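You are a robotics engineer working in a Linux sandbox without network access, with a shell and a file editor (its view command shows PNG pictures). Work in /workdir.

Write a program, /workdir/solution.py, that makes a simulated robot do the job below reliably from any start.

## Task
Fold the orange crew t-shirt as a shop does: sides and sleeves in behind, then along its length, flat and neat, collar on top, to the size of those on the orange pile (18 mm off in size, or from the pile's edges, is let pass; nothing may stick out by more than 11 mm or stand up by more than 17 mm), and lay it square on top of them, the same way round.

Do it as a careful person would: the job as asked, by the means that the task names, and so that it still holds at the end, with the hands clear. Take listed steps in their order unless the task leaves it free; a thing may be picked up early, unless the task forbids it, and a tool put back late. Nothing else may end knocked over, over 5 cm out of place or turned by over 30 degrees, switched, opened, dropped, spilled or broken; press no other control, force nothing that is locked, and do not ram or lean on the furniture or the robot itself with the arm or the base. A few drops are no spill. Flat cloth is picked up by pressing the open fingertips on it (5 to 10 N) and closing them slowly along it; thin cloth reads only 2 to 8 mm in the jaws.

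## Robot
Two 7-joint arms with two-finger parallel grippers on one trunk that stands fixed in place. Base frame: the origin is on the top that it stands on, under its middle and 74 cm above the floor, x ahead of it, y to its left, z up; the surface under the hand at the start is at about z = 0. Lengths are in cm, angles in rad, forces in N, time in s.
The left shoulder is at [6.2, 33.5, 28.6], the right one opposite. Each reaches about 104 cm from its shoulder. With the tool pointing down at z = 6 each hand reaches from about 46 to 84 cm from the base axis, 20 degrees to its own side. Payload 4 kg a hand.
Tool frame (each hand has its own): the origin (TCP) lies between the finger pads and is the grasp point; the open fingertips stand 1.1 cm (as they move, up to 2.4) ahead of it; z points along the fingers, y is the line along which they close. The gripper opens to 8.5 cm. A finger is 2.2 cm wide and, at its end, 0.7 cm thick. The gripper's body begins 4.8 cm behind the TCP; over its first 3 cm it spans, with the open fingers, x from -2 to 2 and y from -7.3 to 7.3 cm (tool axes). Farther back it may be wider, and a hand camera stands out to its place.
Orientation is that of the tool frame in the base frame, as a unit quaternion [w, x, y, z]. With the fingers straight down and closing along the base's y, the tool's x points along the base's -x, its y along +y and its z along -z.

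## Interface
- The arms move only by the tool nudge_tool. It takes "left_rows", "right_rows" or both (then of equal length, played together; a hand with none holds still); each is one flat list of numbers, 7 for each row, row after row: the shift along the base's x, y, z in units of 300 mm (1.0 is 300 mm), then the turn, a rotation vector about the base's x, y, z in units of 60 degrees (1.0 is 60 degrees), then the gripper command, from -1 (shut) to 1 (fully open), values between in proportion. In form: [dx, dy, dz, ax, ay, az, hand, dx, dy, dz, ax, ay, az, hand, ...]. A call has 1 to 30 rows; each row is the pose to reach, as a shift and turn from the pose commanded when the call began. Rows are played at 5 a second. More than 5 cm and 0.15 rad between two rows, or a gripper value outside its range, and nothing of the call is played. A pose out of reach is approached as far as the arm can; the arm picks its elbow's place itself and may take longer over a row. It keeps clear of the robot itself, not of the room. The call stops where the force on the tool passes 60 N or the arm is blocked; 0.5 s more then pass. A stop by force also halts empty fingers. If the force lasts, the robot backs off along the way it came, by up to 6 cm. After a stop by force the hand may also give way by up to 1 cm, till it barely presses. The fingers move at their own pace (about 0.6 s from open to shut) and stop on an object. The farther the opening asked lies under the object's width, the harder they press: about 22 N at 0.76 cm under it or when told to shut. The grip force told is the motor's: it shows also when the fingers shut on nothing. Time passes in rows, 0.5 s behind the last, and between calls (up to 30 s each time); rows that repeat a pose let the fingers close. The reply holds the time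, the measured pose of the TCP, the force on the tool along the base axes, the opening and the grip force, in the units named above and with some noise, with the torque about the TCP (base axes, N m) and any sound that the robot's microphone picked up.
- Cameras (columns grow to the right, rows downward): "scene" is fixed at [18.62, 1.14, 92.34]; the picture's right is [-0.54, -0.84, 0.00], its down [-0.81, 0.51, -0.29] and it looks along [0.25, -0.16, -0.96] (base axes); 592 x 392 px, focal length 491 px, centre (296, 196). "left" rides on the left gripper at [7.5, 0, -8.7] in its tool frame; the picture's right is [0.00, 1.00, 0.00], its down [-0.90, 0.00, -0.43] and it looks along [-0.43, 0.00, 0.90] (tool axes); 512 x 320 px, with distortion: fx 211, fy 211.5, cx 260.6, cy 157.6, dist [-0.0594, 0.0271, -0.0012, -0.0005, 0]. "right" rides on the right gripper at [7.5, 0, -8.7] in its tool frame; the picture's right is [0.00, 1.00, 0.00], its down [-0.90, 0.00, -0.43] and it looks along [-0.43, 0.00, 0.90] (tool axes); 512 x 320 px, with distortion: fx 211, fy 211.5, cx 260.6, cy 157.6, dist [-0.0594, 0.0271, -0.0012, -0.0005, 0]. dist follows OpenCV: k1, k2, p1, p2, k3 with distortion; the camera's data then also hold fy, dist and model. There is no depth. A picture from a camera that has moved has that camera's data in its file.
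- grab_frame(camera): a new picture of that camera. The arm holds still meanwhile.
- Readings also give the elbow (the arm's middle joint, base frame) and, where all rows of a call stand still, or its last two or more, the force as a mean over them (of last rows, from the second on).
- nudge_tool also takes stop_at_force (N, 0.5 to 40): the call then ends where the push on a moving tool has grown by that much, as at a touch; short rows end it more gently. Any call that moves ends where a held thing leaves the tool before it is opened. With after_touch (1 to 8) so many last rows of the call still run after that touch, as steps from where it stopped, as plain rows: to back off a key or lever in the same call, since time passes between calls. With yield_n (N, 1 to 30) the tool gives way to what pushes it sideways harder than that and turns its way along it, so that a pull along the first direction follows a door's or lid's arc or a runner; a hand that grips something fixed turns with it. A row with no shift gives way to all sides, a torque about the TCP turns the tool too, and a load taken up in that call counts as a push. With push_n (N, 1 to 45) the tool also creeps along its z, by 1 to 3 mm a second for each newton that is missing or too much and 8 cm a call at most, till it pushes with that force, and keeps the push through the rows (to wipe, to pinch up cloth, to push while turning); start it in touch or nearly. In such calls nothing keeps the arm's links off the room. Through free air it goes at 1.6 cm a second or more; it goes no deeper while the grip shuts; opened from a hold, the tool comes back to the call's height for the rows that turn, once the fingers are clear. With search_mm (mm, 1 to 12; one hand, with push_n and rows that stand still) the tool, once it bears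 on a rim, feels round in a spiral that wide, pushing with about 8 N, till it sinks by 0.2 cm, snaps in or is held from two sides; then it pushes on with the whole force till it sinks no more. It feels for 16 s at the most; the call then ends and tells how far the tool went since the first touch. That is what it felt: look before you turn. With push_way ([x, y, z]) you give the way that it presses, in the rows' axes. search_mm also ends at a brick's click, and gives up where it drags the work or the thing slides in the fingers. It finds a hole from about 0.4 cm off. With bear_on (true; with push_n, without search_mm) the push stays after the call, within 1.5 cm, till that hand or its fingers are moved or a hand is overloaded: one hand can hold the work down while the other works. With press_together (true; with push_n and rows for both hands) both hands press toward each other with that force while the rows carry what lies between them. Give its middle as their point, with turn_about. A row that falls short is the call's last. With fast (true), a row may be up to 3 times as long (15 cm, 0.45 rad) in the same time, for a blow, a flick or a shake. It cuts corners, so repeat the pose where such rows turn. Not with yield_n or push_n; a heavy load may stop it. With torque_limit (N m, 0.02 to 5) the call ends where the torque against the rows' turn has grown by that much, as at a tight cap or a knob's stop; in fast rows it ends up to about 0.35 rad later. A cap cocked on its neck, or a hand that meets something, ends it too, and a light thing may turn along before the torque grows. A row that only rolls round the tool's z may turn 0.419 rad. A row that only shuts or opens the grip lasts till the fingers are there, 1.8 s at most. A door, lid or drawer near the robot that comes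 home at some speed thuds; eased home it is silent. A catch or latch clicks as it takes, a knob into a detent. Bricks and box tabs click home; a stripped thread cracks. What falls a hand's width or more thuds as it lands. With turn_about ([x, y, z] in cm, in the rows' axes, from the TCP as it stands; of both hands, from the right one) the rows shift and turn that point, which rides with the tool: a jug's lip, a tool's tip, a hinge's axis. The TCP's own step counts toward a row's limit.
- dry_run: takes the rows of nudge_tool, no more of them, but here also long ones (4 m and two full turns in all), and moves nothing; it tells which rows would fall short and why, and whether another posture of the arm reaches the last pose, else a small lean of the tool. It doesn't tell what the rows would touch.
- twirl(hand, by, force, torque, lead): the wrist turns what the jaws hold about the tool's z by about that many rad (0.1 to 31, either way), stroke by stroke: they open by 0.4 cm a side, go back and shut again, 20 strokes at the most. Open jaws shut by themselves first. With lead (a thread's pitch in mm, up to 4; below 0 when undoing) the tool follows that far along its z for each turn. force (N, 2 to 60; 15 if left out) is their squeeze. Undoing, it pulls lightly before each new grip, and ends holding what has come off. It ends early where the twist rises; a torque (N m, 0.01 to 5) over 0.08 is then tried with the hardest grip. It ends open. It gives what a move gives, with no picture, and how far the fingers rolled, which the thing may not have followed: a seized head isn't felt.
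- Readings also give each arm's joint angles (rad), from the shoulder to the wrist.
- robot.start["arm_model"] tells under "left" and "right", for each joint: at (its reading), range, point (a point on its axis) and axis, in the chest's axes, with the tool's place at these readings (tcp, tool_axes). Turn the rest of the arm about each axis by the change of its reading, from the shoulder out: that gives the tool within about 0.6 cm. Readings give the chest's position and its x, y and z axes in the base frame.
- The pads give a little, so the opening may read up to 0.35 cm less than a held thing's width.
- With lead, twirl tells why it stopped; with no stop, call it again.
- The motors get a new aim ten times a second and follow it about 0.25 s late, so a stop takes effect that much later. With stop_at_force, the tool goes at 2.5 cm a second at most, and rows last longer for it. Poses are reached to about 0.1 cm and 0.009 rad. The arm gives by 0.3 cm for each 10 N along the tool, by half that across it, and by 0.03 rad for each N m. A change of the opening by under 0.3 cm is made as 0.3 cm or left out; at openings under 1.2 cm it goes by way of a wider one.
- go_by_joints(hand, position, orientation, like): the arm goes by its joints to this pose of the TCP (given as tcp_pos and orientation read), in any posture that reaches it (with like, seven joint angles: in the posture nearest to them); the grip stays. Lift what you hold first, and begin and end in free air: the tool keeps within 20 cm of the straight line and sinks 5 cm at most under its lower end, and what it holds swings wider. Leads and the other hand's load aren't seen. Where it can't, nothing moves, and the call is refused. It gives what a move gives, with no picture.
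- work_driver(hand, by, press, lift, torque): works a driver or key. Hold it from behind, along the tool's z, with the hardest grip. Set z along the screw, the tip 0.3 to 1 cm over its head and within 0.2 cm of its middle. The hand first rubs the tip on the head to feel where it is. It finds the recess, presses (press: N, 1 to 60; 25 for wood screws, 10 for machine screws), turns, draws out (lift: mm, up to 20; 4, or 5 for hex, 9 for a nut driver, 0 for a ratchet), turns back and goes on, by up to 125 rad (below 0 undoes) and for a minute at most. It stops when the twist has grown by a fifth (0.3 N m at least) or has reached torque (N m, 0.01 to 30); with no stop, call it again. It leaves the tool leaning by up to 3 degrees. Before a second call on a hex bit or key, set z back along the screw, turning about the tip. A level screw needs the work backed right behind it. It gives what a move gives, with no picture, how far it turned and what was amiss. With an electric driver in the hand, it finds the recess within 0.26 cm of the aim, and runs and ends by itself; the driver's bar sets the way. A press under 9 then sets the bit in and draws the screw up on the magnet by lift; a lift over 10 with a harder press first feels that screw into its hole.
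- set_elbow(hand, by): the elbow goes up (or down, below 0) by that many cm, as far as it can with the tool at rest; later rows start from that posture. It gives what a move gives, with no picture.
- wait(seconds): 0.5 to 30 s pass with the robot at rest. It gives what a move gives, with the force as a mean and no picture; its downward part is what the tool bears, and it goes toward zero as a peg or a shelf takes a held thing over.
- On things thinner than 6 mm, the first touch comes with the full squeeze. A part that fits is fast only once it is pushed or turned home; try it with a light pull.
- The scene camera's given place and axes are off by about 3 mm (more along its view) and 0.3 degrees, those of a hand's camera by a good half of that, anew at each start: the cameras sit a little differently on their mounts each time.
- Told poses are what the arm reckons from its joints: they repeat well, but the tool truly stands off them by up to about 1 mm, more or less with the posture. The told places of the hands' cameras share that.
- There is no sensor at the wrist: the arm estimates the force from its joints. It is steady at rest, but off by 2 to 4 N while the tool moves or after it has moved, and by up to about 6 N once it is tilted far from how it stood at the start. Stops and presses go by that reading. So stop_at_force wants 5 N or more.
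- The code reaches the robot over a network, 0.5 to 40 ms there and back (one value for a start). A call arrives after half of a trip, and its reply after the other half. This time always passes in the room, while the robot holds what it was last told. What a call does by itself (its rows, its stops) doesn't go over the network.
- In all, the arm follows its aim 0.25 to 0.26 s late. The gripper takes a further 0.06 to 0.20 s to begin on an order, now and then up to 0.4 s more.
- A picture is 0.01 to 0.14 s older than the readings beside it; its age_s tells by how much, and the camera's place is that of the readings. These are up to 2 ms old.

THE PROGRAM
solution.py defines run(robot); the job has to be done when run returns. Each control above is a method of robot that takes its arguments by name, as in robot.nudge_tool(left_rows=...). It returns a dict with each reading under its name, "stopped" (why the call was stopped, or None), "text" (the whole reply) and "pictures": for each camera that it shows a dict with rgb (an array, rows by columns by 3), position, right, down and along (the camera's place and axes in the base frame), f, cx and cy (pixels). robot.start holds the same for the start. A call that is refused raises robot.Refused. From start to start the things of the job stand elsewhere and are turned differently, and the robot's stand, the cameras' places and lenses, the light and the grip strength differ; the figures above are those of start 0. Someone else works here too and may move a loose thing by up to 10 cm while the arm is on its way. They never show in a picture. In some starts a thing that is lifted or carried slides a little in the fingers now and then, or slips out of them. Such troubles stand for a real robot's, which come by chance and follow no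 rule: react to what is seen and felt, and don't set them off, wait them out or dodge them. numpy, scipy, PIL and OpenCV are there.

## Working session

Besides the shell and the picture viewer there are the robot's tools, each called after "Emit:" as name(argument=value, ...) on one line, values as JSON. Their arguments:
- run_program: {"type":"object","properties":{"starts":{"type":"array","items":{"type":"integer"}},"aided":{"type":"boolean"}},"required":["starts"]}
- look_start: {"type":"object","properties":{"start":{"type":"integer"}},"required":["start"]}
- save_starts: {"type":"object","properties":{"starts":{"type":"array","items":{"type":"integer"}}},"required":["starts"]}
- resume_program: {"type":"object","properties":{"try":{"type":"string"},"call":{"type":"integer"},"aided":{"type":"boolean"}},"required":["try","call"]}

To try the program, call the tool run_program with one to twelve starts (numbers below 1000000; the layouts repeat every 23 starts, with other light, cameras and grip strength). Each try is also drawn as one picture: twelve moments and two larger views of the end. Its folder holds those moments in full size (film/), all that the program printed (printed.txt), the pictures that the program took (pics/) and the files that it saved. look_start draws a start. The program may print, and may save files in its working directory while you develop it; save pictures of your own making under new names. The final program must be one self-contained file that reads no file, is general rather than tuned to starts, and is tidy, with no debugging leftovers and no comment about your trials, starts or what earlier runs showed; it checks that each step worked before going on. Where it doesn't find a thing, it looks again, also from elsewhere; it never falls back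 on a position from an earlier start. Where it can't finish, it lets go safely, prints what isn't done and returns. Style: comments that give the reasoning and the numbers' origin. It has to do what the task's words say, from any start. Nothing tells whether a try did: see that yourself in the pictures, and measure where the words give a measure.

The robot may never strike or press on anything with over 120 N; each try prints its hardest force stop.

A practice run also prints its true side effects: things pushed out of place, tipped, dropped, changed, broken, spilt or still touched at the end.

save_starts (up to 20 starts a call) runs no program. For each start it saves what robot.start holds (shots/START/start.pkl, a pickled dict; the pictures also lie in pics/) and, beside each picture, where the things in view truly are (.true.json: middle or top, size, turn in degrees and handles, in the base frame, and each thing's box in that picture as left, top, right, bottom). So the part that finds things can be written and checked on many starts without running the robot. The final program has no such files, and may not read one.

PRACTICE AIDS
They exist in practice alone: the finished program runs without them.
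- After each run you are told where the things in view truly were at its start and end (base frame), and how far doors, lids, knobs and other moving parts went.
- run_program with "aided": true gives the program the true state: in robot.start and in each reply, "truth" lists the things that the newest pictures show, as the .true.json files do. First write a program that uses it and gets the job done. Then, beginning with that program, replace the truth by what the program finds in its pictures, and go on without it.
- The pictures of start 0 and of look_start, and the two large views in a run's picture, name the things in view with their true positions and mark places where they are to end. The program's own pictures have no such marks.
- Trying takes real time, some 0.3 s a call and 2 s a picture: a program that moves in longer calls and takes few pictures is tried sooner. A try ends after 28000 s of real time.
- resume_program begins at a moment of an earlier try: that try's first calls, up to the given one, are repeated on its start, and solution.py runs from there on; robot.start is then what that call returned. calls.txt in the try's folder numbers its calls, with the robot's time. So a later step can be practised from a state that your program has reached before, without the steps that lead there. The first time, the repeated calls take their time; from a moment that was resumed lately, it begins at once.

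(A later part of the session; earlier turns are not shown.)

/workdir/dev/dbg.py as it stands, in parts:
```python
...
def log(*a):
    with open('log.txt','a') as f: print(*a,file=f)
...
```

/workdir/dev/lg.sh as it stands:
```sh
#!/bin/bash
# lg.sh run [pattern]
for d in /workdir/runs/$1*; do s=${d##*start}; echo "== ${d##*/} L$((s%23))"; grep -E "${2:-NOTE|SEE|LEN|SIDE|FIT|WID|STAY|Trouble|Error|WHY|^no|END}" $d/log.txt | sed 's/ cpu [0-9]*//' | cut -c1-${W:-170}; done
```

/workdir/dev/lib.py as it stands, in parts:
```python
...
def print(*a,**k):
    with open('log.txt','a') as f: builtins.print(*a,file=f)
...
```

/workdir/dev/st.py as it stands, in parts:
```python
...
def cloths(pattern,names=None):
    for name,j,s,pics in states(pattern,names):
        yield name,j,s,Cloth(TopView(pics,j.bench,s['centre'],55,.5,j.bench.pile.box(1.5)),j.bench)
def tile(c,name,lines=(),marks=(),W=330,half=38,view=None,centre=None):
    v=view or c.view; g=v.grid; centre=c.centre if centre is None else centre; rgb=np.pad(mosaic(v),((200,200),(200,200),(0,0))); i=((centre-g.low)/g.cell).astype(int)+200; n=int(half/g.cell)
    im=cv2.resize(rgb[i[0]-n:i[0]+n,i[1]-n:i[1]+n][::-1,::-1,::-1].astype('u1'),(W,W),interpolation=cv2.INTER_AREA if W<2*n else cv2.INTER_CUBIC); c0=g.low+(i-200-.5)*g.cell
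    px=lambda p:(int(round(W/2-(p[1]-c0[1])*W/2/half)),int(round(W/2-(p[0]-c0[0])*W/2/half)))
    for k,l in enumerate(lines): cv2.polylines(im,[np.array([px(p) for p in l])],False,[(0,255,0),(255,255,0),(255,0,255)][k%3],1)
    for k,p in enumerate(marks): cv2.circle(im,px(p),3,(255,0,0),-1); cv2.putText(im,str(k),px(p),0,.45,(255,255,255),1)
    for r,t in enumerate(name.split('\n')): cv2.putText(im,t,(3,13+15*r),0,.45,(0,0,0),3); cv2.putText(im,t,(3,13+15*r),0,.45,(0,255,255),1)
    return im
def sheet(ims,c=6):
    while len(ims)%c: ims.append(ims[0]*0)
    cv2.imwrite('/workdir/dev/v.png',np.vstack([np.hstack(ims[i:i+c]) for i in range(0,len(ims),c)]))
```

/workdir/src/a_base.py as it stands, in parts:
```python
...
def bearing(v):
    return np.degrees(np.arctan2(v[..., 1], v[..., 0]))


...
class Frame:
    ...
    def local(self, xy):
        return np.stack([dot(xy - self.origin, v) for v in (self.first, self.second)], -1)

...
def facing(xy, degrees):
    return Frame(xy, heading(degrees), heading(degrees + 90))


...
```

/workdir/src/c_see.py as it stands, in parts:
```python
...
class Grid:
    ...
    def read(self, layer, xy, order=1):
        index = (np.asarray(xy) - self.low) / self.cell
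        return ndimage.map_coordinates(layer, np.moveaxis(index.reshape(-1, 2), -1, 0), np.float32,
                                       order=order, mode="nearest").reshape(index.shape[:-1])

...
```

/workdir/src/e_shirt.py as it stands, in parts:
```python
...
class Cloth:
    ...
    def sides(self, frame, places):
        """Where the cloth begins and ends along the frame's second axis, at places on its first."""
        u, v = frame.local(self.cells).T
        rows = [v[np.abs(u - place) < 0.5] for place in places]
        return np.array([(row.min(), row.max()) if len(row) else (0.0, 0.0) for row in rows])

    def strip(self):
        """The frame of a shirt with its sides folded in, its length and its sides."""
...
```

```bash
cd /workdir; W=200 dev/lg.sh 095 "NOTE (strip|tuck|packet|stay|humps|onpile|pull|slide)|^TRUTH"; tail -12 runs/095_start584/log.txt | cut -c1-220
```

```text
== 095_start576 L1
NOTE strip 45.5 [26.2, 26.5, 25.8, 25.8, 25.5, 25.5, 27.7, 27.3, 25.0] [-5.2, -5.1] [0.6, 0.1, -0.6, 0.6, -0.8]
NOTE strip 46.9 [20.7, 20.8, 20.6, 20.2, 20.2, 20.2, 19.9, 20.2, 20.3] [0.2, -0.5] [-0.0, 0.1, 0.1, -0.2, 0.4]
NOTE stay 2.73 1.77
NOTE slide ('right', 'left') [-1.1, -0.6] 0.69 2.7 2.56
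NOTE strip 46.7 [20.8, 20.8, 20.6, 20.1, 20.2, 20.4, 20.2, 20.7, 20.6] [-0.1, -0.5] [0.1, -0.1, -0.0, 0.0, 0.2]
NOTE stay 2.3 1.77
NOTE tuck ['right', 'left'] [34.5, -4.6] -100 1 2.3
NOTE packet [34.7, -2.0] 79 [23.7, 23.3] 0.0 0.92 [-1.8, 0.9] -1.1 0.89
NOTE strip 23.2 [21.4, 23.1, 23.0, 23.1, 15.8, 0.0, 0.0, 0.0, 0.0] [6.2, -10.6] [-0.2, -0.4, 1.9, 0.0, 0.0]
== 095_start578 L3
NOTE strip 48.0 [23.6, 24.8, 24.6, 25.1, 24.9, 25.3, 25.3, 25.4, 24.3] [-3.1, -2.6] [0.5, -0.2, -0.0, 0.0, 0.3]
NOTE strip 49.0 [17.8, 18.8, 19.1, 19.6, 19.8, 20.1, 19.8, 20.8, 20.8] [-0.3, 0.9] [1.0, -0.0, -0.6, 0.4, 1.0]
NOTE stay 0.98 1.65
NOTE tuck ['right', 'left'] [32.3, -34.4] 87 18 0.98
NOTE packet [32.6, -49.0] -109 [25.1, 26.9] 1.3 0.89 [1.1, 1.8] -8.0 0.85
NOTE strip 27.0 [13.1, 22.2, 24.7, 25.3, 21.7, 15.4, 0.0, 0.0, 0.0] [3.8, -12.8] [1.4, 0.4, -0.5, 0.0, 0.0]
NOTE strip 47.3 [27.8, 27.0, 25.5, 25.0, 24.0, 24.0, 22.8, 23.3, 23.3] [-6.6, -6.2] [-0.2, 0.1, 0.3, -0.1, 0.1]
NOTE strip 48.5 [20.3, 19.8, 19.5, 19.3, 19.3, 19.3, 19.5, 20.0, 19.8] [0.1, -0.9] [-0.1, -0.0, 0.1, -0.1, 0.2]
NOTE stay 2.84 1.65
NOTE slide ('right', 'left') [0.7, -0.9] -0.3 2.9 2.84
NOTE tuck ['right', 'left'] [33.2, -7.3] -90 1 2.84
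NOTE packet [33.3, -5.7] 94 [24.4, 23.1] 0.0 0.92 [-0.5, 0.7] -0.5 0.89
NOTE slide ('left',) [0.7, 4.7] -67.29 1.78 1.15
NOTE packet [33.9, -1.3] 32 [23.8, 23.0] 0.0 0.92 [-0.5, 0.7] -0.9 0.91
NOTE slide ('left',) [-0.3, 3.4] -28.13 0.05 0.0
NOTE packet [33.8, 2.1] 4 [23.9, 23.2] 0.1 0.93 [-0.5, 0.7] -0.8 0.91
NOTE strip 23.5 [20.3, 21.3, 22.8, 23.3, 22.0, 0.0, 0.0, 0.0, 0.0] [-0.5, -0.7] [-0.5, 0.4, 0.7, 0.0, 0.0]
== 095_start579 L4
NOTE strip 51.9 [5.9, 8.5, 11.4, 16.2, 20.5, 31.2, 36.8, 35.6, 34.9] [4.5, 9.2] [-0.5, 1.4, 2.1, -1.2, 6.8]
NOTE strip 49.3 [11.7, 25.7, 29.7, 27.6, 25.3, 23.5, 20.9, 20.5, 20.0] [11.9, 5.6] [7.1, -2.5, -0.9, 1.1, 1.1]
NOTE strip 48.2 [19.5, 19.5, 19.0, 18.8, 18.5, 18.3, 18.1, 18.3, 18.1] [0.2, -0.0] [-0.1, 0.1, 0.1, -0.1, -0.4]
NOTE stay None 3.09
NOTE slide ('right', 'left') [-6.8, -1.8] -19.74 7.82 7.69
NOTE strip 47.8 [19.5, 19.6, 19.4, 19.2, 18.7, 18.6, 18.6, 18.4, 18.4] [0.1, -0.3] [-0.2, 0.0, 0.1, -0.0, -0.6]
NOTE stay 7.6 3.09
NOTE slide ('left', 'right') [-7.9, -4.2] -0.31 7.95 6.83
NOTE tuck ['right', 'left'] [50.5, 8.2] -150 1 7.6
NOTE packet [52.1, 9.3] 30 [24.4, 21.8] 0.1 0.92 [-0.6, -0.4] 2.2 0.86
NOTE slide ('left',) [-17.9, 0.0] -58.27 0.75 0.0
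NOTE packet [34.6, 9.6] -27 [24.4, 21.5] 0.0 0.92 [-0.7, -0.4] 1.7 0.89
NOTE strip 24.1 [18.7, 19.5, 20.3, 21.2, 21.5, 0.0, 0.0, 0.0, 0.0] [0.2, -0.1] [0.1, -0.0, -0.0, 0.0, 0.0]
NOTE packet [26.7, 15.0] 84 [18.8, 25.0] 14.6 0.89 [2.9, 0.5] -59.3 1.18
NOTE strip 47.2 [14.7, 16.3, 13.7, 16.6, 14.2, 12.6, 10.6, 8.4, 7.9] [-6.4, 10.5] [1.5, -2.1, 0.2, 0.3, 1.6]
NOTE strip 49.1 [19.9, 23.0, 23.0, 22.8, 22.4, 21.2, 18.2, 13.5, 10.2] [-3.3, 13.4] [1.4, -0.3, -0.8, 0.0, 3.0]
NOTE packet [28.8, 14.5] -95 [32.0, 25.2] 4.2 0.88 [-3.5, 5.8] -33.4 0.68
NOTE packet [26.9, 10.0] -122 [29.9, 25.3] 3.6 0.88 [-4.1, 7.5] -24.0 0.73
NOTE strip 45.8 [8.1, 14.0, 15.2, 17.3, 15.6, 15.9, 15.2, 12.9, 10.2] [11.9, -3.4] [-0.3, 0.3, -1.0, 0.1, 1.5]
== 095_start581 L6
NOTE strip 50.7 [6.0, 10.5, 14.5, 19.1, 23.6, 36.0, 38.7, 39.6, 37.4] [2.4, 6.6] [0.9, 1.4, 2.0, -0.4, 7.4]
NOTE strip 46.4 [22.0, 26.5, 28.9, 29.1, 28.6, 28.5, 30.0, 29.8, 27.9] [2.5, 0.6] [-2.5, 0.7, 0.8, -0.3, -1.4]
NOTE strip 48.2 [20.3, 20.9, 21.8, 22.0, 22.0, 22.2, 21.7, 21.5, 20.5] [-1.9, -3.0] [-1.0, 0.2, 0.3, -0.3, -1.0]
NOTE strip 48.0 [11.7, 22.4, 28.4, 32.6, 30.0, 26.8, 31.5, 34.8, 27.8] [-8.7, -6.8] [-4.3, 1.4, 0.2, -0.6, -3.9]
== 095_start583 L8
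== 095_start584 L9
== 095_start588 L13
NOTE strip 51.4 [7.4, 10.8, 14.8, 19.0, 28.7, 37.0, 39.2, 37.2, 36.9] [0.8, 7.0] [1.2, 1.3, -0.5, -0.5, 8.5]
NOTE strip 47.2 [18.3, 18.5, 18.7, 18.3, 18.6, 18.8, 18.9, 18.8, 18.3] [0.5, 0.4] [-0.6, 0.2, 0.2, -0.1, -0.7]
NOTE stay None 1.92
NOTE slide ('left', 'right') [9.1, -1.4] -10.2 3.62 3.5
NOTE strip 47.7 [18.3, 18.8, 19.0, 18.8, 18.5, 18.7, 18.5, 18.3, 18.0] [0.4, 0.4] [-0.6, 0.2, 0.3, -0.1, -0.9]
NOTE stay 2.92 1.92
NOTE tuck ['left', 'right'] [28.3, -2.5] 51 7 2.92
NOTE packet [23.5, -9.0] -136 [23.6, 20.4] 0.0 0.88 [0.2, -0.5] 1.2 0.9
NOTE slide ('right',) [14.1, 45.7] 82.19 1.67 0.0
NOTE packet [37.9, 36.0] -54 [23.8, 20.6] -0.1 0.93 [-0.3, -0.4] 0.7 0.92
NOTE pull 0.52
NOTE humps 1.65 [([-8.0, -8.0], 7.6), ([-10.0, 5.0], 7.5), ([10.0, -9.0], 7.4), ([-4.0, -7.0], 7.3), ([-6.0, 2.0], 7.2)] 7.6
NOTE humps 2.05 [([-12.0, 3.0], 8.0)] 7.1
NOTE humps 1.85 [([5.0, -10.0], 7.8)] 7.1
NOTE humps 0.0 [] 7.2
TRUTH c [ 0.4 -1.4] top 7.2 corners [[9.8, 8.6], [-9.2, 10.1], [-10.6, -13.1], [11.2, -11.0]] own [[-11.6, -8.3], [-11.9, 2.0], [-4.3, -4.0], [-4.9, -0.6], [-10.8, 0.2]] pile moved [-0.1 -0.2]
NOTE onpile [-0.4, 1.7, -0.7, -0.9] under [-0.1, 1.1, -0.9] print [-0.1, 0.2] [0.3, 0.5] -1.9 0.93 0.0
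== 095_start589 L14
NOTE strip 47.1 [31.3, 31.0, 30.8, 30.0, 29.3, 28.8, 28.8, 28.8, 29.3] [1.8, 0.4] [-0.5, 0.2, -0.0, -0.0, -0.8]
NOTE strip 47.9 [20.7, 21.0, 20.9, 20.6, 20.3, 20.3, 19.9, 20.0, 20.1] [-0.9, -1.5] [0.0, -0.1, 0.0, 0.0, -0.2]
NOTE strip 48.0 [19.5, 19.8, 19.8, 20.3, 20.3, 20.0, 20.0, 20.3, 20.5] [0.5, 1.3] [0.2, -0.0, -0.1, -0.0, 0.1]
NOTE stay 0.54 0.76
NOTE tuck ['right', 'left'] [44.7, -13.5] 90 18 0.54
NOTE packet [45.6, -26.6] -96 [24.3, 23.7] -0.0 0.93 [-0.9, -0.8] -0.3 0.9
NOTE strip 24.2 [21.3, 21.7, 22.7, 23.4, 22.9, 0.0, 0.0, 0.0, 0.0] [0.8, 1.2] [-0.2, 0.0, 0.4, 0.0, 0.0]
NOTE strip 48.5 [11.1, 13.5, 30.4, 30.2, 29.9, 28.7, 27.4, 23.1, 21.9] [-3.9, 8.4] [7.3, -4.4, -2.2, 1.1, 6.1]
NOTE strip 51.6 [4.5, 8.3, 12.7, 17.4, 27.6, 35.2, 34.1, 33.0, 32.0] [-1.2, -8.6] [-0.7, -1.5, 0.9, -0.0, -7.0]
NOTE strip 46.5 [33.6, 34.1, 32.7, 31.8, 30.8, 30.8, 34.1, 34.5, 31.4] [-3.6, -1.4] [0.6, -0.1, -0.1, 0.6, -1.2]
NOTE strip 48.7 [19.0, 19.3, 19.4, 19.5, 19.6, 19.6, 19.6, 19.6, 19.2] [1.1, 0.3] [-0.0, 0.0, -0.0, -0.1, 0.4]
NOTE strip 48.5 [25.4, 25.9, 26.2, 26.5, 26.7, 26.7, 31.6, 34.7, 33.2] [-6.4, -4.6] [0.6, 0.1, -0.9, 0.6, 0.5]
NOTE strip 48.5 [18.9, 19.3, 19.2, 19.1, 19.2, 19.3, 19.4, 19.5, 19.7] [0.5, -0.1] [0.2, -0.1, -0.0, -0.0, 0.6]
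NOTE stay 0.51 0.76
NOTE tuck ['right', 'left'] [42.6, 4.7] 101 18 0.51
NOTE packet [44.3, -6.2] -77 [24.6, 22.3] -0.0 0.92 [-0.4, 0.4] 0.9 0.89
NOTE slide ('left',) [-0.8, 47.1] 69.81 2.04 1.03
NOTE packet [43.7, 40.1] -7 [24.4, 22.6] 0.0 0.91 [-0.6, 0.5] 0.6 0.88
NOTE slide ('left',) [-0.2, 0.9] 23.01 0.04 0.0
NOTE packet [43.5, 40.8] 12 [24.3, 22.4] 0.1 0.91 [-0.6, 0.3] 1.6 0.89
NOTE pull 0.23
NOTE humps 4.15 [([7.0, 10.0], 9.7), ([1.0, -10.0], 9.6), ([7.0, -9.0], 8.1), ([-7.0, 5.0], 7.5), ([3.0, 8.0], 7.4), ([4.0, 2.0], 7.4)] 8.5
NOTE humps 1.55 [([5.0, 4.0], 7.1), ([-6.0, 4.0], 6.9), ([-3.0, 2.0], 6.9), ([7.0, -10.0], 6.9), ([1.0, -9.0], 6.8), ([5.0, 0.0], 6.8)] 7.3
NOTE humps 3.25 [([11.0, 3.0], 8.8), ([4.0, 4.0], 6.9), ([-6.0, 4.0], 6.8)] 7.2
NOTE humps 1.25 [([-4.0, 4.0], 6.8), ([5.0, 4.0], 6.8)] 7.0
TRUTH c [ 0.5 -1.3] top 7.0 corners [[10.4, -10.9], [10.9, 7.1], [-8.6, 10.9], [-12.5, -11.9]] own [[-12.6, -9.8], [-8.1, 3.0], [-4.4, -3.9], [-3.7, 2.2], [-11.1, 0.9]] pile moved [0.  0.1]
NOTE onpile [-0.2, 1.6, -1.0, 0.3] under [1.8, -0.5, -0.6] print [-0.2, -0.0] [0.4, -0.4] -5.8 0.93 1.25
== 095_start590 L15
NOTE strip 46.5 [23.8, 20.8, 22.3, 23.4, 23.4, 23.6, 23.4, 23.1, 22.4] [2.1, 3.7] [0.2, -0.1, 0.3, -0.1, -0.4]
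NOTE strip 48.0 [20.4, 20.2, 20.4, 20.0, 19.9, 19.8, 19.9, 20.2, 19.8] [-0.4, -2.7] [0.2, -0.2, -0.2, 0.1, 0.0]
NOTE strip 48.5 [19.1, 19.4, 19.7, 19.5, 19.5, 19.4, 19.4, 19.0, 18.9] [0.5, -0.1] [0.2, -0.0, -0.1, -0.1, 0.4]
NOTE stay None 2.54
NOTE slide ('right', 'left') [-8.9, -7.3] 30.26 3.34 2.96
NOTE strip 47.6 [19.2, 19.3, 19.3, 19.1, 19.1, 19.1, 18.9, 19.0, 18.9] [0.6, 0.2] [0.3, -0.0, -0.2, 0.0, 0.5]
NOTE stay 2.87 2.54
NOTE tuck ['right', 'left'] [28.8, 19.2] -101 1 2.87
NOTE packet [28.7, 21.9] 82 [24.3, 22.8] 0.1 0.92 [-0.3, -0.2] 1.3 0.91
NOTE slide ('right',) [-0.7, 1.1] -77.21 4.51 3.46
NOTE packet [27.8, 23.2] 10 [24.0, 22.9] 0.2 0.92 [-0.4, 0.0] -0.2 0.91
NOTE strip 23.8 [20.3, 21.6, 22.6, 22.8, 20.2, 0.0, 0.0, 0.0, 0.0] [0.2, 0.1] [-0.1, 0.1, 0.1, 0.0, 0.0]
NOTE strip 51.1 [10.5, 14.3, 14.8, 15.0, 14.8, 16.8, 17.0, 15.5, 14.5] [3.2, -3.3] [-0.3, 0.4, -0.2, 0.3, -1.6]
NOTE strip 41.3 [27.0, 25.1, 24.6, 26.3, 26.1, 23.8, 25.5, 24.8, 0.0] [-9.9, -4.1] [1.0, 0.3, -2.2, 1.0, 0.0]
NOTE strip 45.1 [15.4, 17.4, 18.5, 19.4, 20.7, 20.8, 21.4, 22.2, 21.9] [-0.6, -0.1] [0.9, -0.0, -0.4, 0.0, 0.7]
NOTE strip 44.5 [22.0, 31.5, 26.7, 26.0, 25.5, 25.2, 24.8, 27.1, 19.5] [2.6, 3.7] [3.7, 0.1, 0.1, 0.3, 2.6]
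== 095_start593 L18
NOTE packet [41.4, -15.8] 139 [28.3, 26.1] 9.8 0.86 [-12.4, 6.3] -16.7 0.76
NOTE strip 50.2 [4.1, 5.6, 7.9, 10.2, 11.8, 13.0, 13.6, 16.4, 16.7] [10.4, -0.4] [-0.4, 0.1, 0.1, -0.4, 0.3]
NOTE strip 48.7 [26.5, 28.2, 28.4, 28.0, 27.8, 27.3, 28.3, 27.8, 28.3] [5.0, 2.7] [0.3, 0.1, 0.6, -0.2, -2.4]
NOTE strip 48.1 [17.8, 18.3, 17.8, 18.3, 18.3, 18.5, 18.8, 19.3, 19.5] [-0.1, -0.7] [-0.0, -0.0, 0.2, -0.1, -0.2]
NOTE stay None 3.39
NOTE slide ('right', 'left') [-4.2, -0.3] -28.68 3.59 3.39
NOTE strip 48.1 [18.3, 18.4, 18.1, 18.3, 18.5, 18.7, 18.7, 19.1, 19.3] [-0.1, -0.7] [-0.2, 0.1, 0.2, 0.1, -0.4]
NOTE stay 3.52 3.39
NOTE tuck ['right', 'left'] [39.3, -13.2] -118 1 3.52
NOTE packet [39.5, -11.9] 60 [24.9, 21.4] -0.0 0.92 [-0.6, -0.1] 4.3 0.9
NOTE slide ('left',) [-15.3, -2.6] -59.72 0.49 0.0
NOTE packet [24.5, -14.5] 1 [24.6, 21.1] 0.1 0.91 [-0.8, -0.0] 3.6 0.91
NOTE pull 0.28
NOTE humps 1.75 [([-9.0, -8.0], 7.9), ([-6.0, 2.0], 7.9), ([8.0, -9.0], 7.9), ([-6.0, 6.0], 7.8), ([-2.0, -10.0], 7.7), ([-4.0, 9.0], 7.5)] 8.3
NOTE humps 4.25 [([11.0, 4.0], 10.4), ([9.0, -9.0], 7.4)] 7.8
NOTE humps 3.95 [([-11.0, 11.0], 10.1), ([-1.0, -11.0], 7.5)] 7.8
NOTE strip 46.1 [25.5, 25.0, 25.3, 25.0, 25.5, 25.5, 25.0, 25.3, 25.0] [4.6, 3.7] [0.1, 0.1, 0.3, -0.0, -0.9]
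NOTE strip 48.8 [20.0, 19.5, 19.8, 19.3, 18.8, 18.5, 19.0, 19.7, 19.5] [-0.8, -2.5] [0.1, 0.0, -0.1, 0.2, -0.2]
NOTE strip 47.9 [19.9, 20.5, 20.8, 20.8, 20.9, 20.6, 21.0, 21.3, 21.3] [0.9, 0.9] [0.1, -0.0, -0.1, -0.1, 0.3]
NOTE strip 48.6 [13.4, 23.2, 26.6, 28.1, 27.2, 26.6, 30.3, 34.4, 34.2] [7.4, 4.2] [3.2, -1.2, 0.2, 0.4, -0.1]
== 095_start595 L20
NOTE strip 50.9 [6.5, 9.8, 14.1, 18.7, 29.1, 37.7, 39.2, 39.8, 37.1] [1.0, 7.3] [1.4, 1.4, -0.5, 0.2, 8.0]
NOTE strip 46.7 [27.7, 27.1, 26.8, 26.2, 26.1, 26.2, 27.4, 28.5, 26.5] [4.7, 3.8] [-0.3, 0.1, 0.3, -0.0, -0.1]
NOTE strip 47.8 [19.3, 19.0, 19.5, 19.5, 20.0, 20.3, 20.0, 20.0, 19.8] [-0.2, 0.0] [-0.1, 0.0, -0.0, -0.0, -0.2]
NOTE stay None 1.26
NOTE slide ('left', 'right') [2.7, 8.6] 39.86 2.56 2.12
NOTE strip 47.7 [19.4, 19.2, 19.2, 19.8, 20.1, 20.3, 20.3, 20.3, 20.1] [-0.1, 0.2] [-0.1, 0.0, 0.1, -0.0, -0.3]
NOTE stay 1.74 1.26
NOTE tuck ['right', 'left'] [46.8, 17.4] 129 1 1.74
NOTE packet [48.0, 16.2] -52 [23.7, 21.3] 0.0 0.92 [-0.3, 0.2] -2.0 0.93
NOTE strip 23.3 [21.0, 20.8, 21.0, 21.0, 19.4, 0.0, 0.0, 0.0, 0.0] [-0.3, 0.3] [-0.1, -0.1, 0.9, 0.0, 0.0]
NOTE strip 46.6 [24.5, 24.5, 24.8, 24.8, 24.3, 25.3, 27.0, 27.3, 24.8] [-5.3, -5.1] [0.6, 0.0, -0.4, 0.3, -0.7]
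NOTE strip 49.1 [16.4, 17.3, 17.8, 18.3, 18.5, 18.8, 19.0, 19.2, 18.8] [-0.2, -1.1] [0.6, -0.3, -0.2, 0.0, 0.5]
NOTE strip 47.8 [21.2, 30.3, 33.2, 31.3, 28.0, 29.3, 32.2, 32.2, 26.1] [-7.4, -7.6] [-3.3, 1.9, -1.3, 0.5, -2.4]
== 095_start596 L21
#17 go_by  t=46.4 real=1 l:[30.7, 3.1, 32.0] F[-0.8, -0.6, -1.0] o8.51 
#18 pic[7] left  [[38.8, 6.4, 0.2], [38.7, 14.7, 0.5], [43.3, 18.0, 0.1], [31.9, 4.1, 0.1]] [31.7, 23.2, 0.9] 0.18 8.8
#19 go_by  t=50.6 real=3 l:[23.7, 16.1, 48.0] F[-0.8, -0.7, -0.9] o8.51 
#20 go_by  t=55.0 real=3 r:[2.6, -19.8, 48.0] F[0.9, -0.9, -1.6] o8.51 
#21 pic[8] left  [[38.8, 6.4, 0.2], [38.7, 14.7, 0.5], [43.3, 18.0, 0.1], [31.9, 4.1, 0.1]] [31.7, 23.2, 0.9] 0.18 8.8
#22 pic[9] right  [[38.8, 6.4, 0.2], [38.7, 14.7, 0.5], [43.3, 18.0, 0.1], [31.9, 4.1, 0.1]] [31.7, 23.2, 0.9] 0.18 8.8
#23 go_by  t=58.6 real=3 l:[48.0, 33.0, 35.0] F[0.3, -0.1, -1.4] o8.51 
#24 go_by_joints REFUSED it found no way there; nothing moved
#25 nudge  t=62.1 real=3 r:[0.1, 27.4, 44.3] F[-0.3, 0.4, -0.7] o8.51 
RESULT not done the pose was not reached
#26 wait  t=63.1 real=1 l:[48.0, 33.0, 35.0] F[0.3, -0.4, -1.5] o8.51 r:[0.2, 27.4, 44.4] F[-0.6, 0.4, -0.4] o8.51 
END real 77 sim 63.1
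```

```bash
cd /workdir/dev; export OMP_NUM_THREADS=1; cat t41.py; cat > t46.py <<'X'
from st import *
ims=[]
for name,j,s,c in cloths(sys.argv[1],sys.argv[2].split(',')):
    t=s['truth']; ims.append(tile(c,f"{name}\ntop {t['top_z']}",[],t['own_corners']+[t['neck']],half=int(sys.argv[3]),W=int(sys.argv[4])))
sheet(ims,int(sys.argv[5]))
X
python3 t46.py '095*' strip,tucked 28 270 8
```

```text
from st import *
ims=[]
for name,j,s,c in cloths(sys.argv[1],['strip']):
    d=glob.glob(f"/workdir/runs/{name[:3]}_start{name[4:7]}")[0]; L=open(d+'/log.txt').read().split('\n'); k=int(re.match(r'\d+',name[8:])[0])
    i=[n for n,l in enumerate(L) if l.startswith('SEE')][k]; prev=[l for l in L[:i] if l.startswith(('NOTE lay','NOTE slide'))][-1]
    if 'slide' in prev or c.shirt is None: continue
    lays=[l for l in L[:i] if re.match(r'NOTE lay .*\] -?\d+ -?\d+ (-6|-1) ',l)]
    m=re.match(r'NOTE lay (.*?) (\[.*?\]) (-?\d+) (-?\d+) (-?\d+) ([\d.]+)',lays[-1]); near=heading(float(m[4]))
    strip,length,sides=c.strip(); sg=np.sign(strip.second@near)
    off=strip.local(c.shirt.world([(LENGTH-7,0),(LENGTH/2,0)]))[:,1]*sg; w=sides[:,1]-sides[:,0]
    t=s['truth']; P=strip.local(np.array(t['own_corners']+[t['neck']])[:,:2])*[1,sg]
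    v=c.view; g=v.grid; uv=strip.local(g.xy); lum=np.log(mosaic(v)[...,1]+4)
    gr=np.hypot(*[ndimage.gaussian_filter(lum,2.5,order=o) for o in((1,0),(0,1))])/g.cell
    body=(c.depth>2)&(uv[...,0]<24); sh=(c.depth>1.8)&(uv[...,0]>24)&(g.depth(v.print>.2)<-2)
    ready=[l[11:20] for l in L[:i] if l.startswith('NOTE ready')][-2:]
    print(name,m[5],'off',off.round(1),'w',w[[2,20,38]].round(1),'len',round(length,1),'neck',P[4,1].round(1),'hem',np.sort(P[:2,1]).round(1),'slv',P[2:4].round(0).tolist(),'crease',np.percentile(gr[body],[90,98]).round(3),ready)
    ims.append(tile(c,name,marks=np.array(t['own_corners']+[t['neck']])[:,:2],half=27,W=380))
sheet(ims,5)
```

View /workdir/dev/v.png

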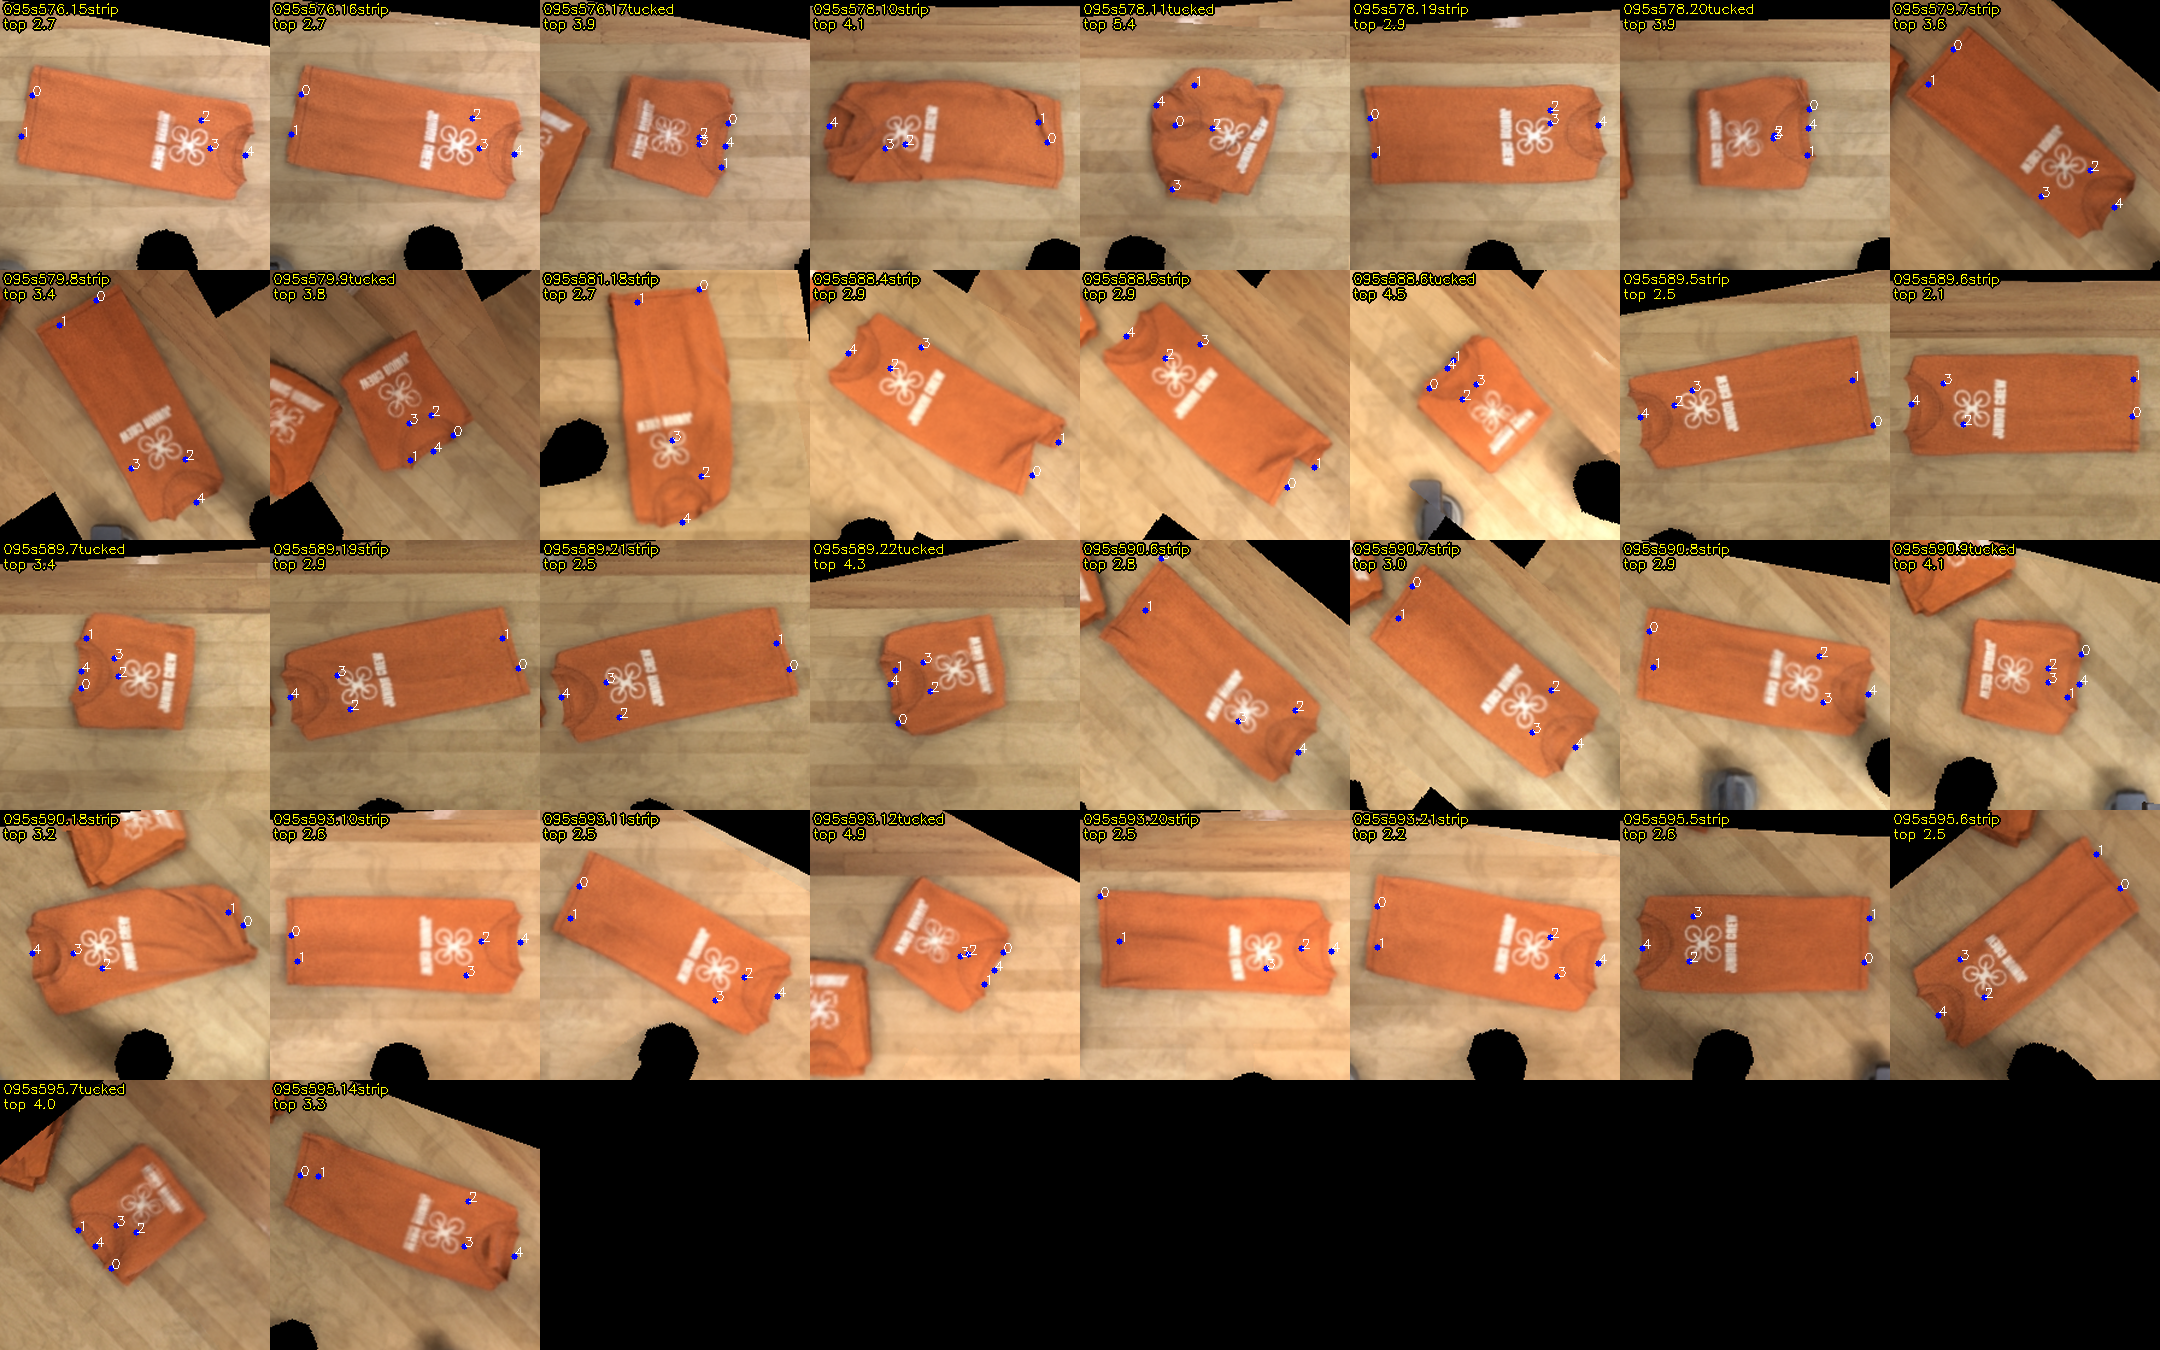

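```bash
cd /workdir; W=200 dev/lg.sh 095 "NOTE (pile|berth)"; cd dev; cat t36.py; export OMP_NUM_THREADS=1; python3 t36.py '08[2-9]*,09*'
```

```text
== 095_start576 L1
NOTE pile [31.6, 29.1] -27.96 [23.8, 21.5] 4.4 0.9516286
== 095_start578 L3
NOTE pile [31.2, 29.8] 4.19 [23.9, 21.6] 4.2 0.9499259
NOTE pile [31.5, 29.9] 4.21 [23.9, 21.5] 4.2 0.9796368
NOTE berth [33.6, 2.0] 4 0 136
NOTE berth [33.6, 2.0] 4 0 37
== 095_start579 L4
NOTE pile [47.1, 35.1] -27.89 [23.7, 21.5] 4.4 0.98324335
NOTE pile [47.4, 34.1] -27.97 [25.3, 23.1] 4.4 0.94515747
NOTE berth [34.3, 9.3] -28 0 123
== 095_start581 L6
NOTE pile [28.6, 21.2] 2.63 [23.6, 21.5] 4.4 0.9510037
== 095_start583 L8
NOTE pile [15.3, 85.3] 2.15 [23.7, 21.4] 4.2 0.97793233
== 095_start584 L9
== 095_start588 L13
NOTE pile [60.2, 53.3] -53.56 [23.7, 21.6] 4.2 1.0006249
NOTE berth [37.7, 36.6] -54 0 333
NOTE pile [60.2, 53.4] -53.65 [23.7, 21.5] 4.2 0.98706365
NOTE berth [37.7, 36.8] -54 0 6
== 095_start589 L14
NOTE pile [35.7, 67.8] 16.11 [23.8, 21.4] 3.8 0.9490764
NOTE berth [43.5, 40.9] 16 0 276
NOTE pile [35.7, 67.8] 16.27 [23.8, 21.4] 3.8 0.9846834
NOTE berth [43.5, 40.9] 16 0 29
NOTE berth [43.5, 40.9] 16 0 4
== 095_start590 L15
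NOTE pile [54.3, 37.1] -67.03 [23.5, 21.3] 4.2 0.9831872
NOTE pile [54.3, 37.1] -67.2 [23.5, 21.3] 4.2 0.94858
NOTE berth [28.3, 26.5] -72 5 None
== 095_start593 L18
NOTE pile [24.2, 14.0] 0.29 [23.3, 21.2] 4.4 1.0182401
NOTE pile [24.1, 13.5] 0.14 [23.5, 21.2] 4.4 0.9536598
NOTE berth [24.2, -14.5] 0 0 103
NOTE berth [24.2, -14.5] 0 0 2
== 095_start595 L20
NOTE pile [66.7, 40.5] -19.65 [23.8, 22.9] 4.2 0.9567771
== 095_start596 L21
NOTE pile [43.7, 28.0] -72.66 [23.5, 21.4] 4.4 0.9931966
import glob,re,sys,numpy as np,ast
for d in sorted(x for p in sys.argv[1:] for x in glob.glob('/workdir/runs/'+p)):
    L=open(d+'/log.txt').read().split('\n')
    for i,l in enumerate(L):
        if l.startswith('NOTE tuck'):
            m=re.match(r"NOTE tuck (\[.*?\]) (\[.*?\]) (-?\d+) (\d+) ([\d.]+)",l); o=np.array(eval(m[2])); a=np.radians(float(m[3])); e=np.array([[np.cos(a),np.sin(a)],[-np.sin(a),np.cos(a)]])
            pre=[x for x in L[:i] if ' pic[' in x][-1]; j=next((k for k in range(i,len(L)) if L[k].startswith('SEE')),None)
            if j is None: continue
            pass; post=[x for x in L[:j] if ' pic[' in x][-1]
            def P(x):
                m2=re.search(r"(\[\[.*\]\]) (\[.*\]) ([\d.]+) ([\d.]+)",x); p=np.array(eval(m2[1])+[eval(m2[2])]); return np.c_[(p[:,:2]-o)@e.T,p[:,2]].round(1),m2[4]
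            a0,_=P(pre); a1,top=P(post); op=[re.findall(r' o([\d.]+)',x) for x in L[i:j] if 'nudge' in x]
            pk=[x for x in L[j:j+8] if x.startswith('NOTE packet')]
            call=re.match(r'#(\d+)',pre)[1]
            print(d[14:],'@',call,'lead',m[4],'cost',m[5],'open',op[-2],'top',top,pk[0][12:95] if pk else '')
            print('    before',a0[:4].tolist()); lead=int(m[4]); fold=24.2-(lead+24 if int(d[14:17])<89 else min(lead,11)+34.5)
            print('    after ',(a1-[fold,0,0]).round(1).tolist())
```

```bash
cd /workdir/dev; export OMP_NUM_THREADS=1; cat > t47.py <<'X'
from st import *
prev=None
for name,j,s,c in cloths(sys.argv[1],['strip','tucked']):
    if s['name']=='tucked' and prev and prev[1].shirt:
        d=glob.glob(f"/workdir/runs/{name[:3]}_start{name[4:7]}")[0]; L=open(d+'/log.txt').read().split('\n'); k=int(re.match(r'\d+',name[8:])[0])
        i=[n for n,l in enumerate(L) if l.startswith('SEE')][k]; tk=[l for l in L[:i] if l.startswith('NOTE tuck')][-1].split(); pk=[l for l in L[i:] if l.startswith('NOTE packet')][:1]
        st,ln,sd=prev[1].strip(); w=sd[:,1]-sd[:,0]; P=st.local(np.array(prev[2]['truth']['own_corners'])[:,:2])
        f=facing(c.centre,bearing(st.first)); sd2=c.sides(f,np.array([-9,-5,0,4,7.])); Q=f.local(np.array(s['truth']['own_corners']+[s['truth']['neck']])[:,:2])
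        print(name[:10],'lead',tk[-4],'strip',w[[2,20,32,39]].round(1),'-> ',(sd2[:,1]-sd2[:,0]).round(1),re.findall(r'\[.*?\]',pk[0])[1] if pk else '','top',s['truth']['top_z'],'slv',P[2:,1].round(0),Q[2:4,1].round(0),'hem',P[:2,1].round(0),Q[:2,1].round(0),'u',Q[[0,1,4],0].round(1))
    prev=name,c,s
X
python3 t47.py '08[0-8]*,095*'
```

```text
080s531.6t lead 18 strip [21.4 19.9 19.6 19.2] ->  [18.8 19.8 20.9 21.6 21.9] [24.6, 21.9] top 3.9 slv [7. 0.] [ 3. -2.] hem [ 7. -2.] [ 8. -2.] u [ 9.9 10.5 11.1]
080s539.6t lead 11 strip [21.1 20.7 20.2 19.9] ->  [18.6 19.5 20.4 21.3 21.4] [24.3, 22.5] top 4.2 slv [ 1. -6.] [ 1. -2.] hem [ 6. -5.] [ 5. -6.] u [ 8.2  6.2 10.7]
080s548.6t lead 18 strip [21.3 20.5 20.  20.3] ->  [21.5 23.3 24.5 25.  25.8] [24.6, 25.2] top 4.2 slv [-0. -4.] [-2.  0.] hem [10. -1.] [ 9. -3.] u [ 8.1 10.1 11.6]
088s552.6t lead 18 strip [19.5 19.5 19.3 19.3] ->  [18.8 22.5 23.  23.5 23.8] [23.3, 23.7] top 3.8 slv [ 8. -3.] [3. 0.] hem [ 6. -4.] [ 5. -4.] u [ 6.3  5.4 10.1]
088s552.16 lead 11 strip [19.6 19.2 19.9 19.9] ->  [20.5 21.3 23.2 24.8 24.3] [23.2, 24.6] top 4.2 slv [4. 0.] [-1.  1.] hem [ 2. -7.] [ 2. -8.] u [ 3.3  3.9 11.2]
088s556.12 lead 4 strip [19.6 19.7 20.1 18.8] ->  [19.7 20.6 21.1 21.3 20.6] [24.5, 21.2] top 4.9 slv [ 6. -3.] [-2. -2.] hem [ 3. -9.] [ 4. -9.] u [ 8.8  7.3 12.6]
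088s557.6t lead 18 strip [18.6 19.4 19.  18.9] ->  [19.2 19.  19.8 20.6 21. ] [24.2, 20.6] top 4.1 slv [7. 0.] [ 1. -2.] hem [4. 1.] [ 4. -2.] u [ 8.9 10.4 10.6]
088s559.10 lead 11 strip [18.5 19.3 19.  18.5] ->  [20.2 20.4 21.6 22.  21.3] [23.3, 22.1] top 3.6 slv [ 7. -3.] [ 5. -2.] hem [4. 1.] [5. 1.] u [ 4.4  5.3 11. ]
088s563.9t lead 4 strip [20.2 19.4 19.  18.7] ->  [19.1 19.9 20.6 21.5 21.5] [23.6, 22.0] top 3.7 slv [ 8. -0.] [ 4. -2.] hem [ 6. -4.] [ 7. -5.] u [ 5.1  7.9 10.7]
088s564.8t lead 18 strip [19.1 19.  19.6 19.8] ->  [18.6 19.1 20.5 21.7 22.4] [24.3, 22.3] top 3.9 slv [ 6. -2.] [ 4. -2.] hem [ 6. -1.] [ 8. -3.] u [10.1  9.9 10.4]
088s568.6t lead 11 strip [19.9 18.9 19.4 18.9] ->  [19.1 19.8 20.8 22.  21.7] [23.6, 22.1] top 4.3 slv [ 1. -6.] [ 3. -2.] hem [ 5. -6.] [ 5. -7.] u [ 3.7  4.9 10.7]
088s570.10 lead 11 strip [19.  19.3 19.8 19.5] ->  [16.8 21.  23.  22.5 17.5]  top 4.9 slv [ 7. -1.] [4. 3.] hem [ 4. -5.] [ 5. -4.] u [ 4.6  5.1 12. ]
088s574.10 lead 18 strip [18.7 18.7 18.9 18.7] ->  [19.2 19.4 20.3 20.5 20.5] [24.4, 20.8] top 4.8 slv [-2. -7.] [ 1. -2.] hem [ 1. -4.] [ 3. -3.] u [10.3 11.1 11.8]
095s576.17 lead 1 strip [20.8 20.2 20.3 20.7] ->  [20.1 20.9 21.6 22.9 23.5] [23.7, 23.3] top 3.9 slv [ 6. -0.] [ 0. -1.] hem [ 4. -4.] [ 4. -5.] u [10.8 11.  11. ]
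095s578.11 lead 18 strip [18.5 20.1 20.3 20.6] ->  [21.3 23.8 27.5 26.6 25.1] [25.1, 26.9] top 5.4 slv [3. 4.] [-1. 12.] hem [ 1. -3.] [ -1. -10.] u [ 8.   4.5 12.2]
095s578.20 lead 1 strip [20.  19.  19.8 20. ] ->  [19.8 20.8 22.5 22.5 22.5] [24.4, 23.1] top 3.9 slv [5. 2.] [-0. -1.] hem [ 3. -4.] [ 5. -4.] u [11.4 11.  11.1]
095s579.9t lead 1 strip [19.7 18.8 18.6 18.6] ->  [17.5 17.6 20.4 21.3 21.7] [24.4, 21.8] top 3.8 slv [ 3. -7.] [ 4. -1.] hem [ 4. -5.] [ 5. -5.] u [10.6 10.7 11.4]
095s588.6t lead 7 strip [18.3 18.5 18.7 18.3] ->  [18.3 19.2 20.1 20.7 20.8] [23.6, 20.4] top 4.5 slv [-1. -8.] [ 2. -2.] hem [ 4. -3.] [ 5. -3.] u [10.9 10.6 10.6]
095s589.7t lead 18 strip [19.8 20.3 20.3 20.8] ->  [21.8 21.5 22.8 23.5 23.5] [24.3, 23.7] top 3.4 slv [ 4. -4.] [ 0. -3.] hem [ 3. -5.] [ 3. -8.] u [10.9  9.8 10.9]
095s589.22 lead 18 strip [19.1 19.2 19.5 19.8] ->  [19.5 20.4 22.1 22.8 22.2] [24.6, 22.3] top 4.3 slv [ 7. -1.] [ 3. -3.] hem [ 4. -2.] [ 8. -3.] u [11.2  9.6 11.3]
095s590.9t lead 1 strip [19.4 19.1 18.9 19. ] ->  [20.4 21.  22.3 22.5 22.5] [24.3, 22.8] top 4.1 slv [ 6. -3.] [ 2. -1.] hem [ 5. -2.] [ 6. -3.] u [11.   9.7 11.7]
095s593.12 lead 1 strip [18.4 18.5 19.  19.2] ->  [19.2 19.7 20.6 21.2 20.9] [24.9, 21.4] top 4.9 slv [ 1. -6.] [ 0. -1.] hem [ 1. -6.] [ 4. -4.] u [11.7 11.3 11.9]
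095s595.7t lead 1 strip [19.4 20.  20.3 20.1] ->  [20.9 20.7 21.  21.3 21.6] [23.7, 21.3] top 4.0 slv [ 3. -6.] [ 3. -0.] hem [ 4. -5.] [ 6. -5.] u [10.9 11.2 10.5]
```

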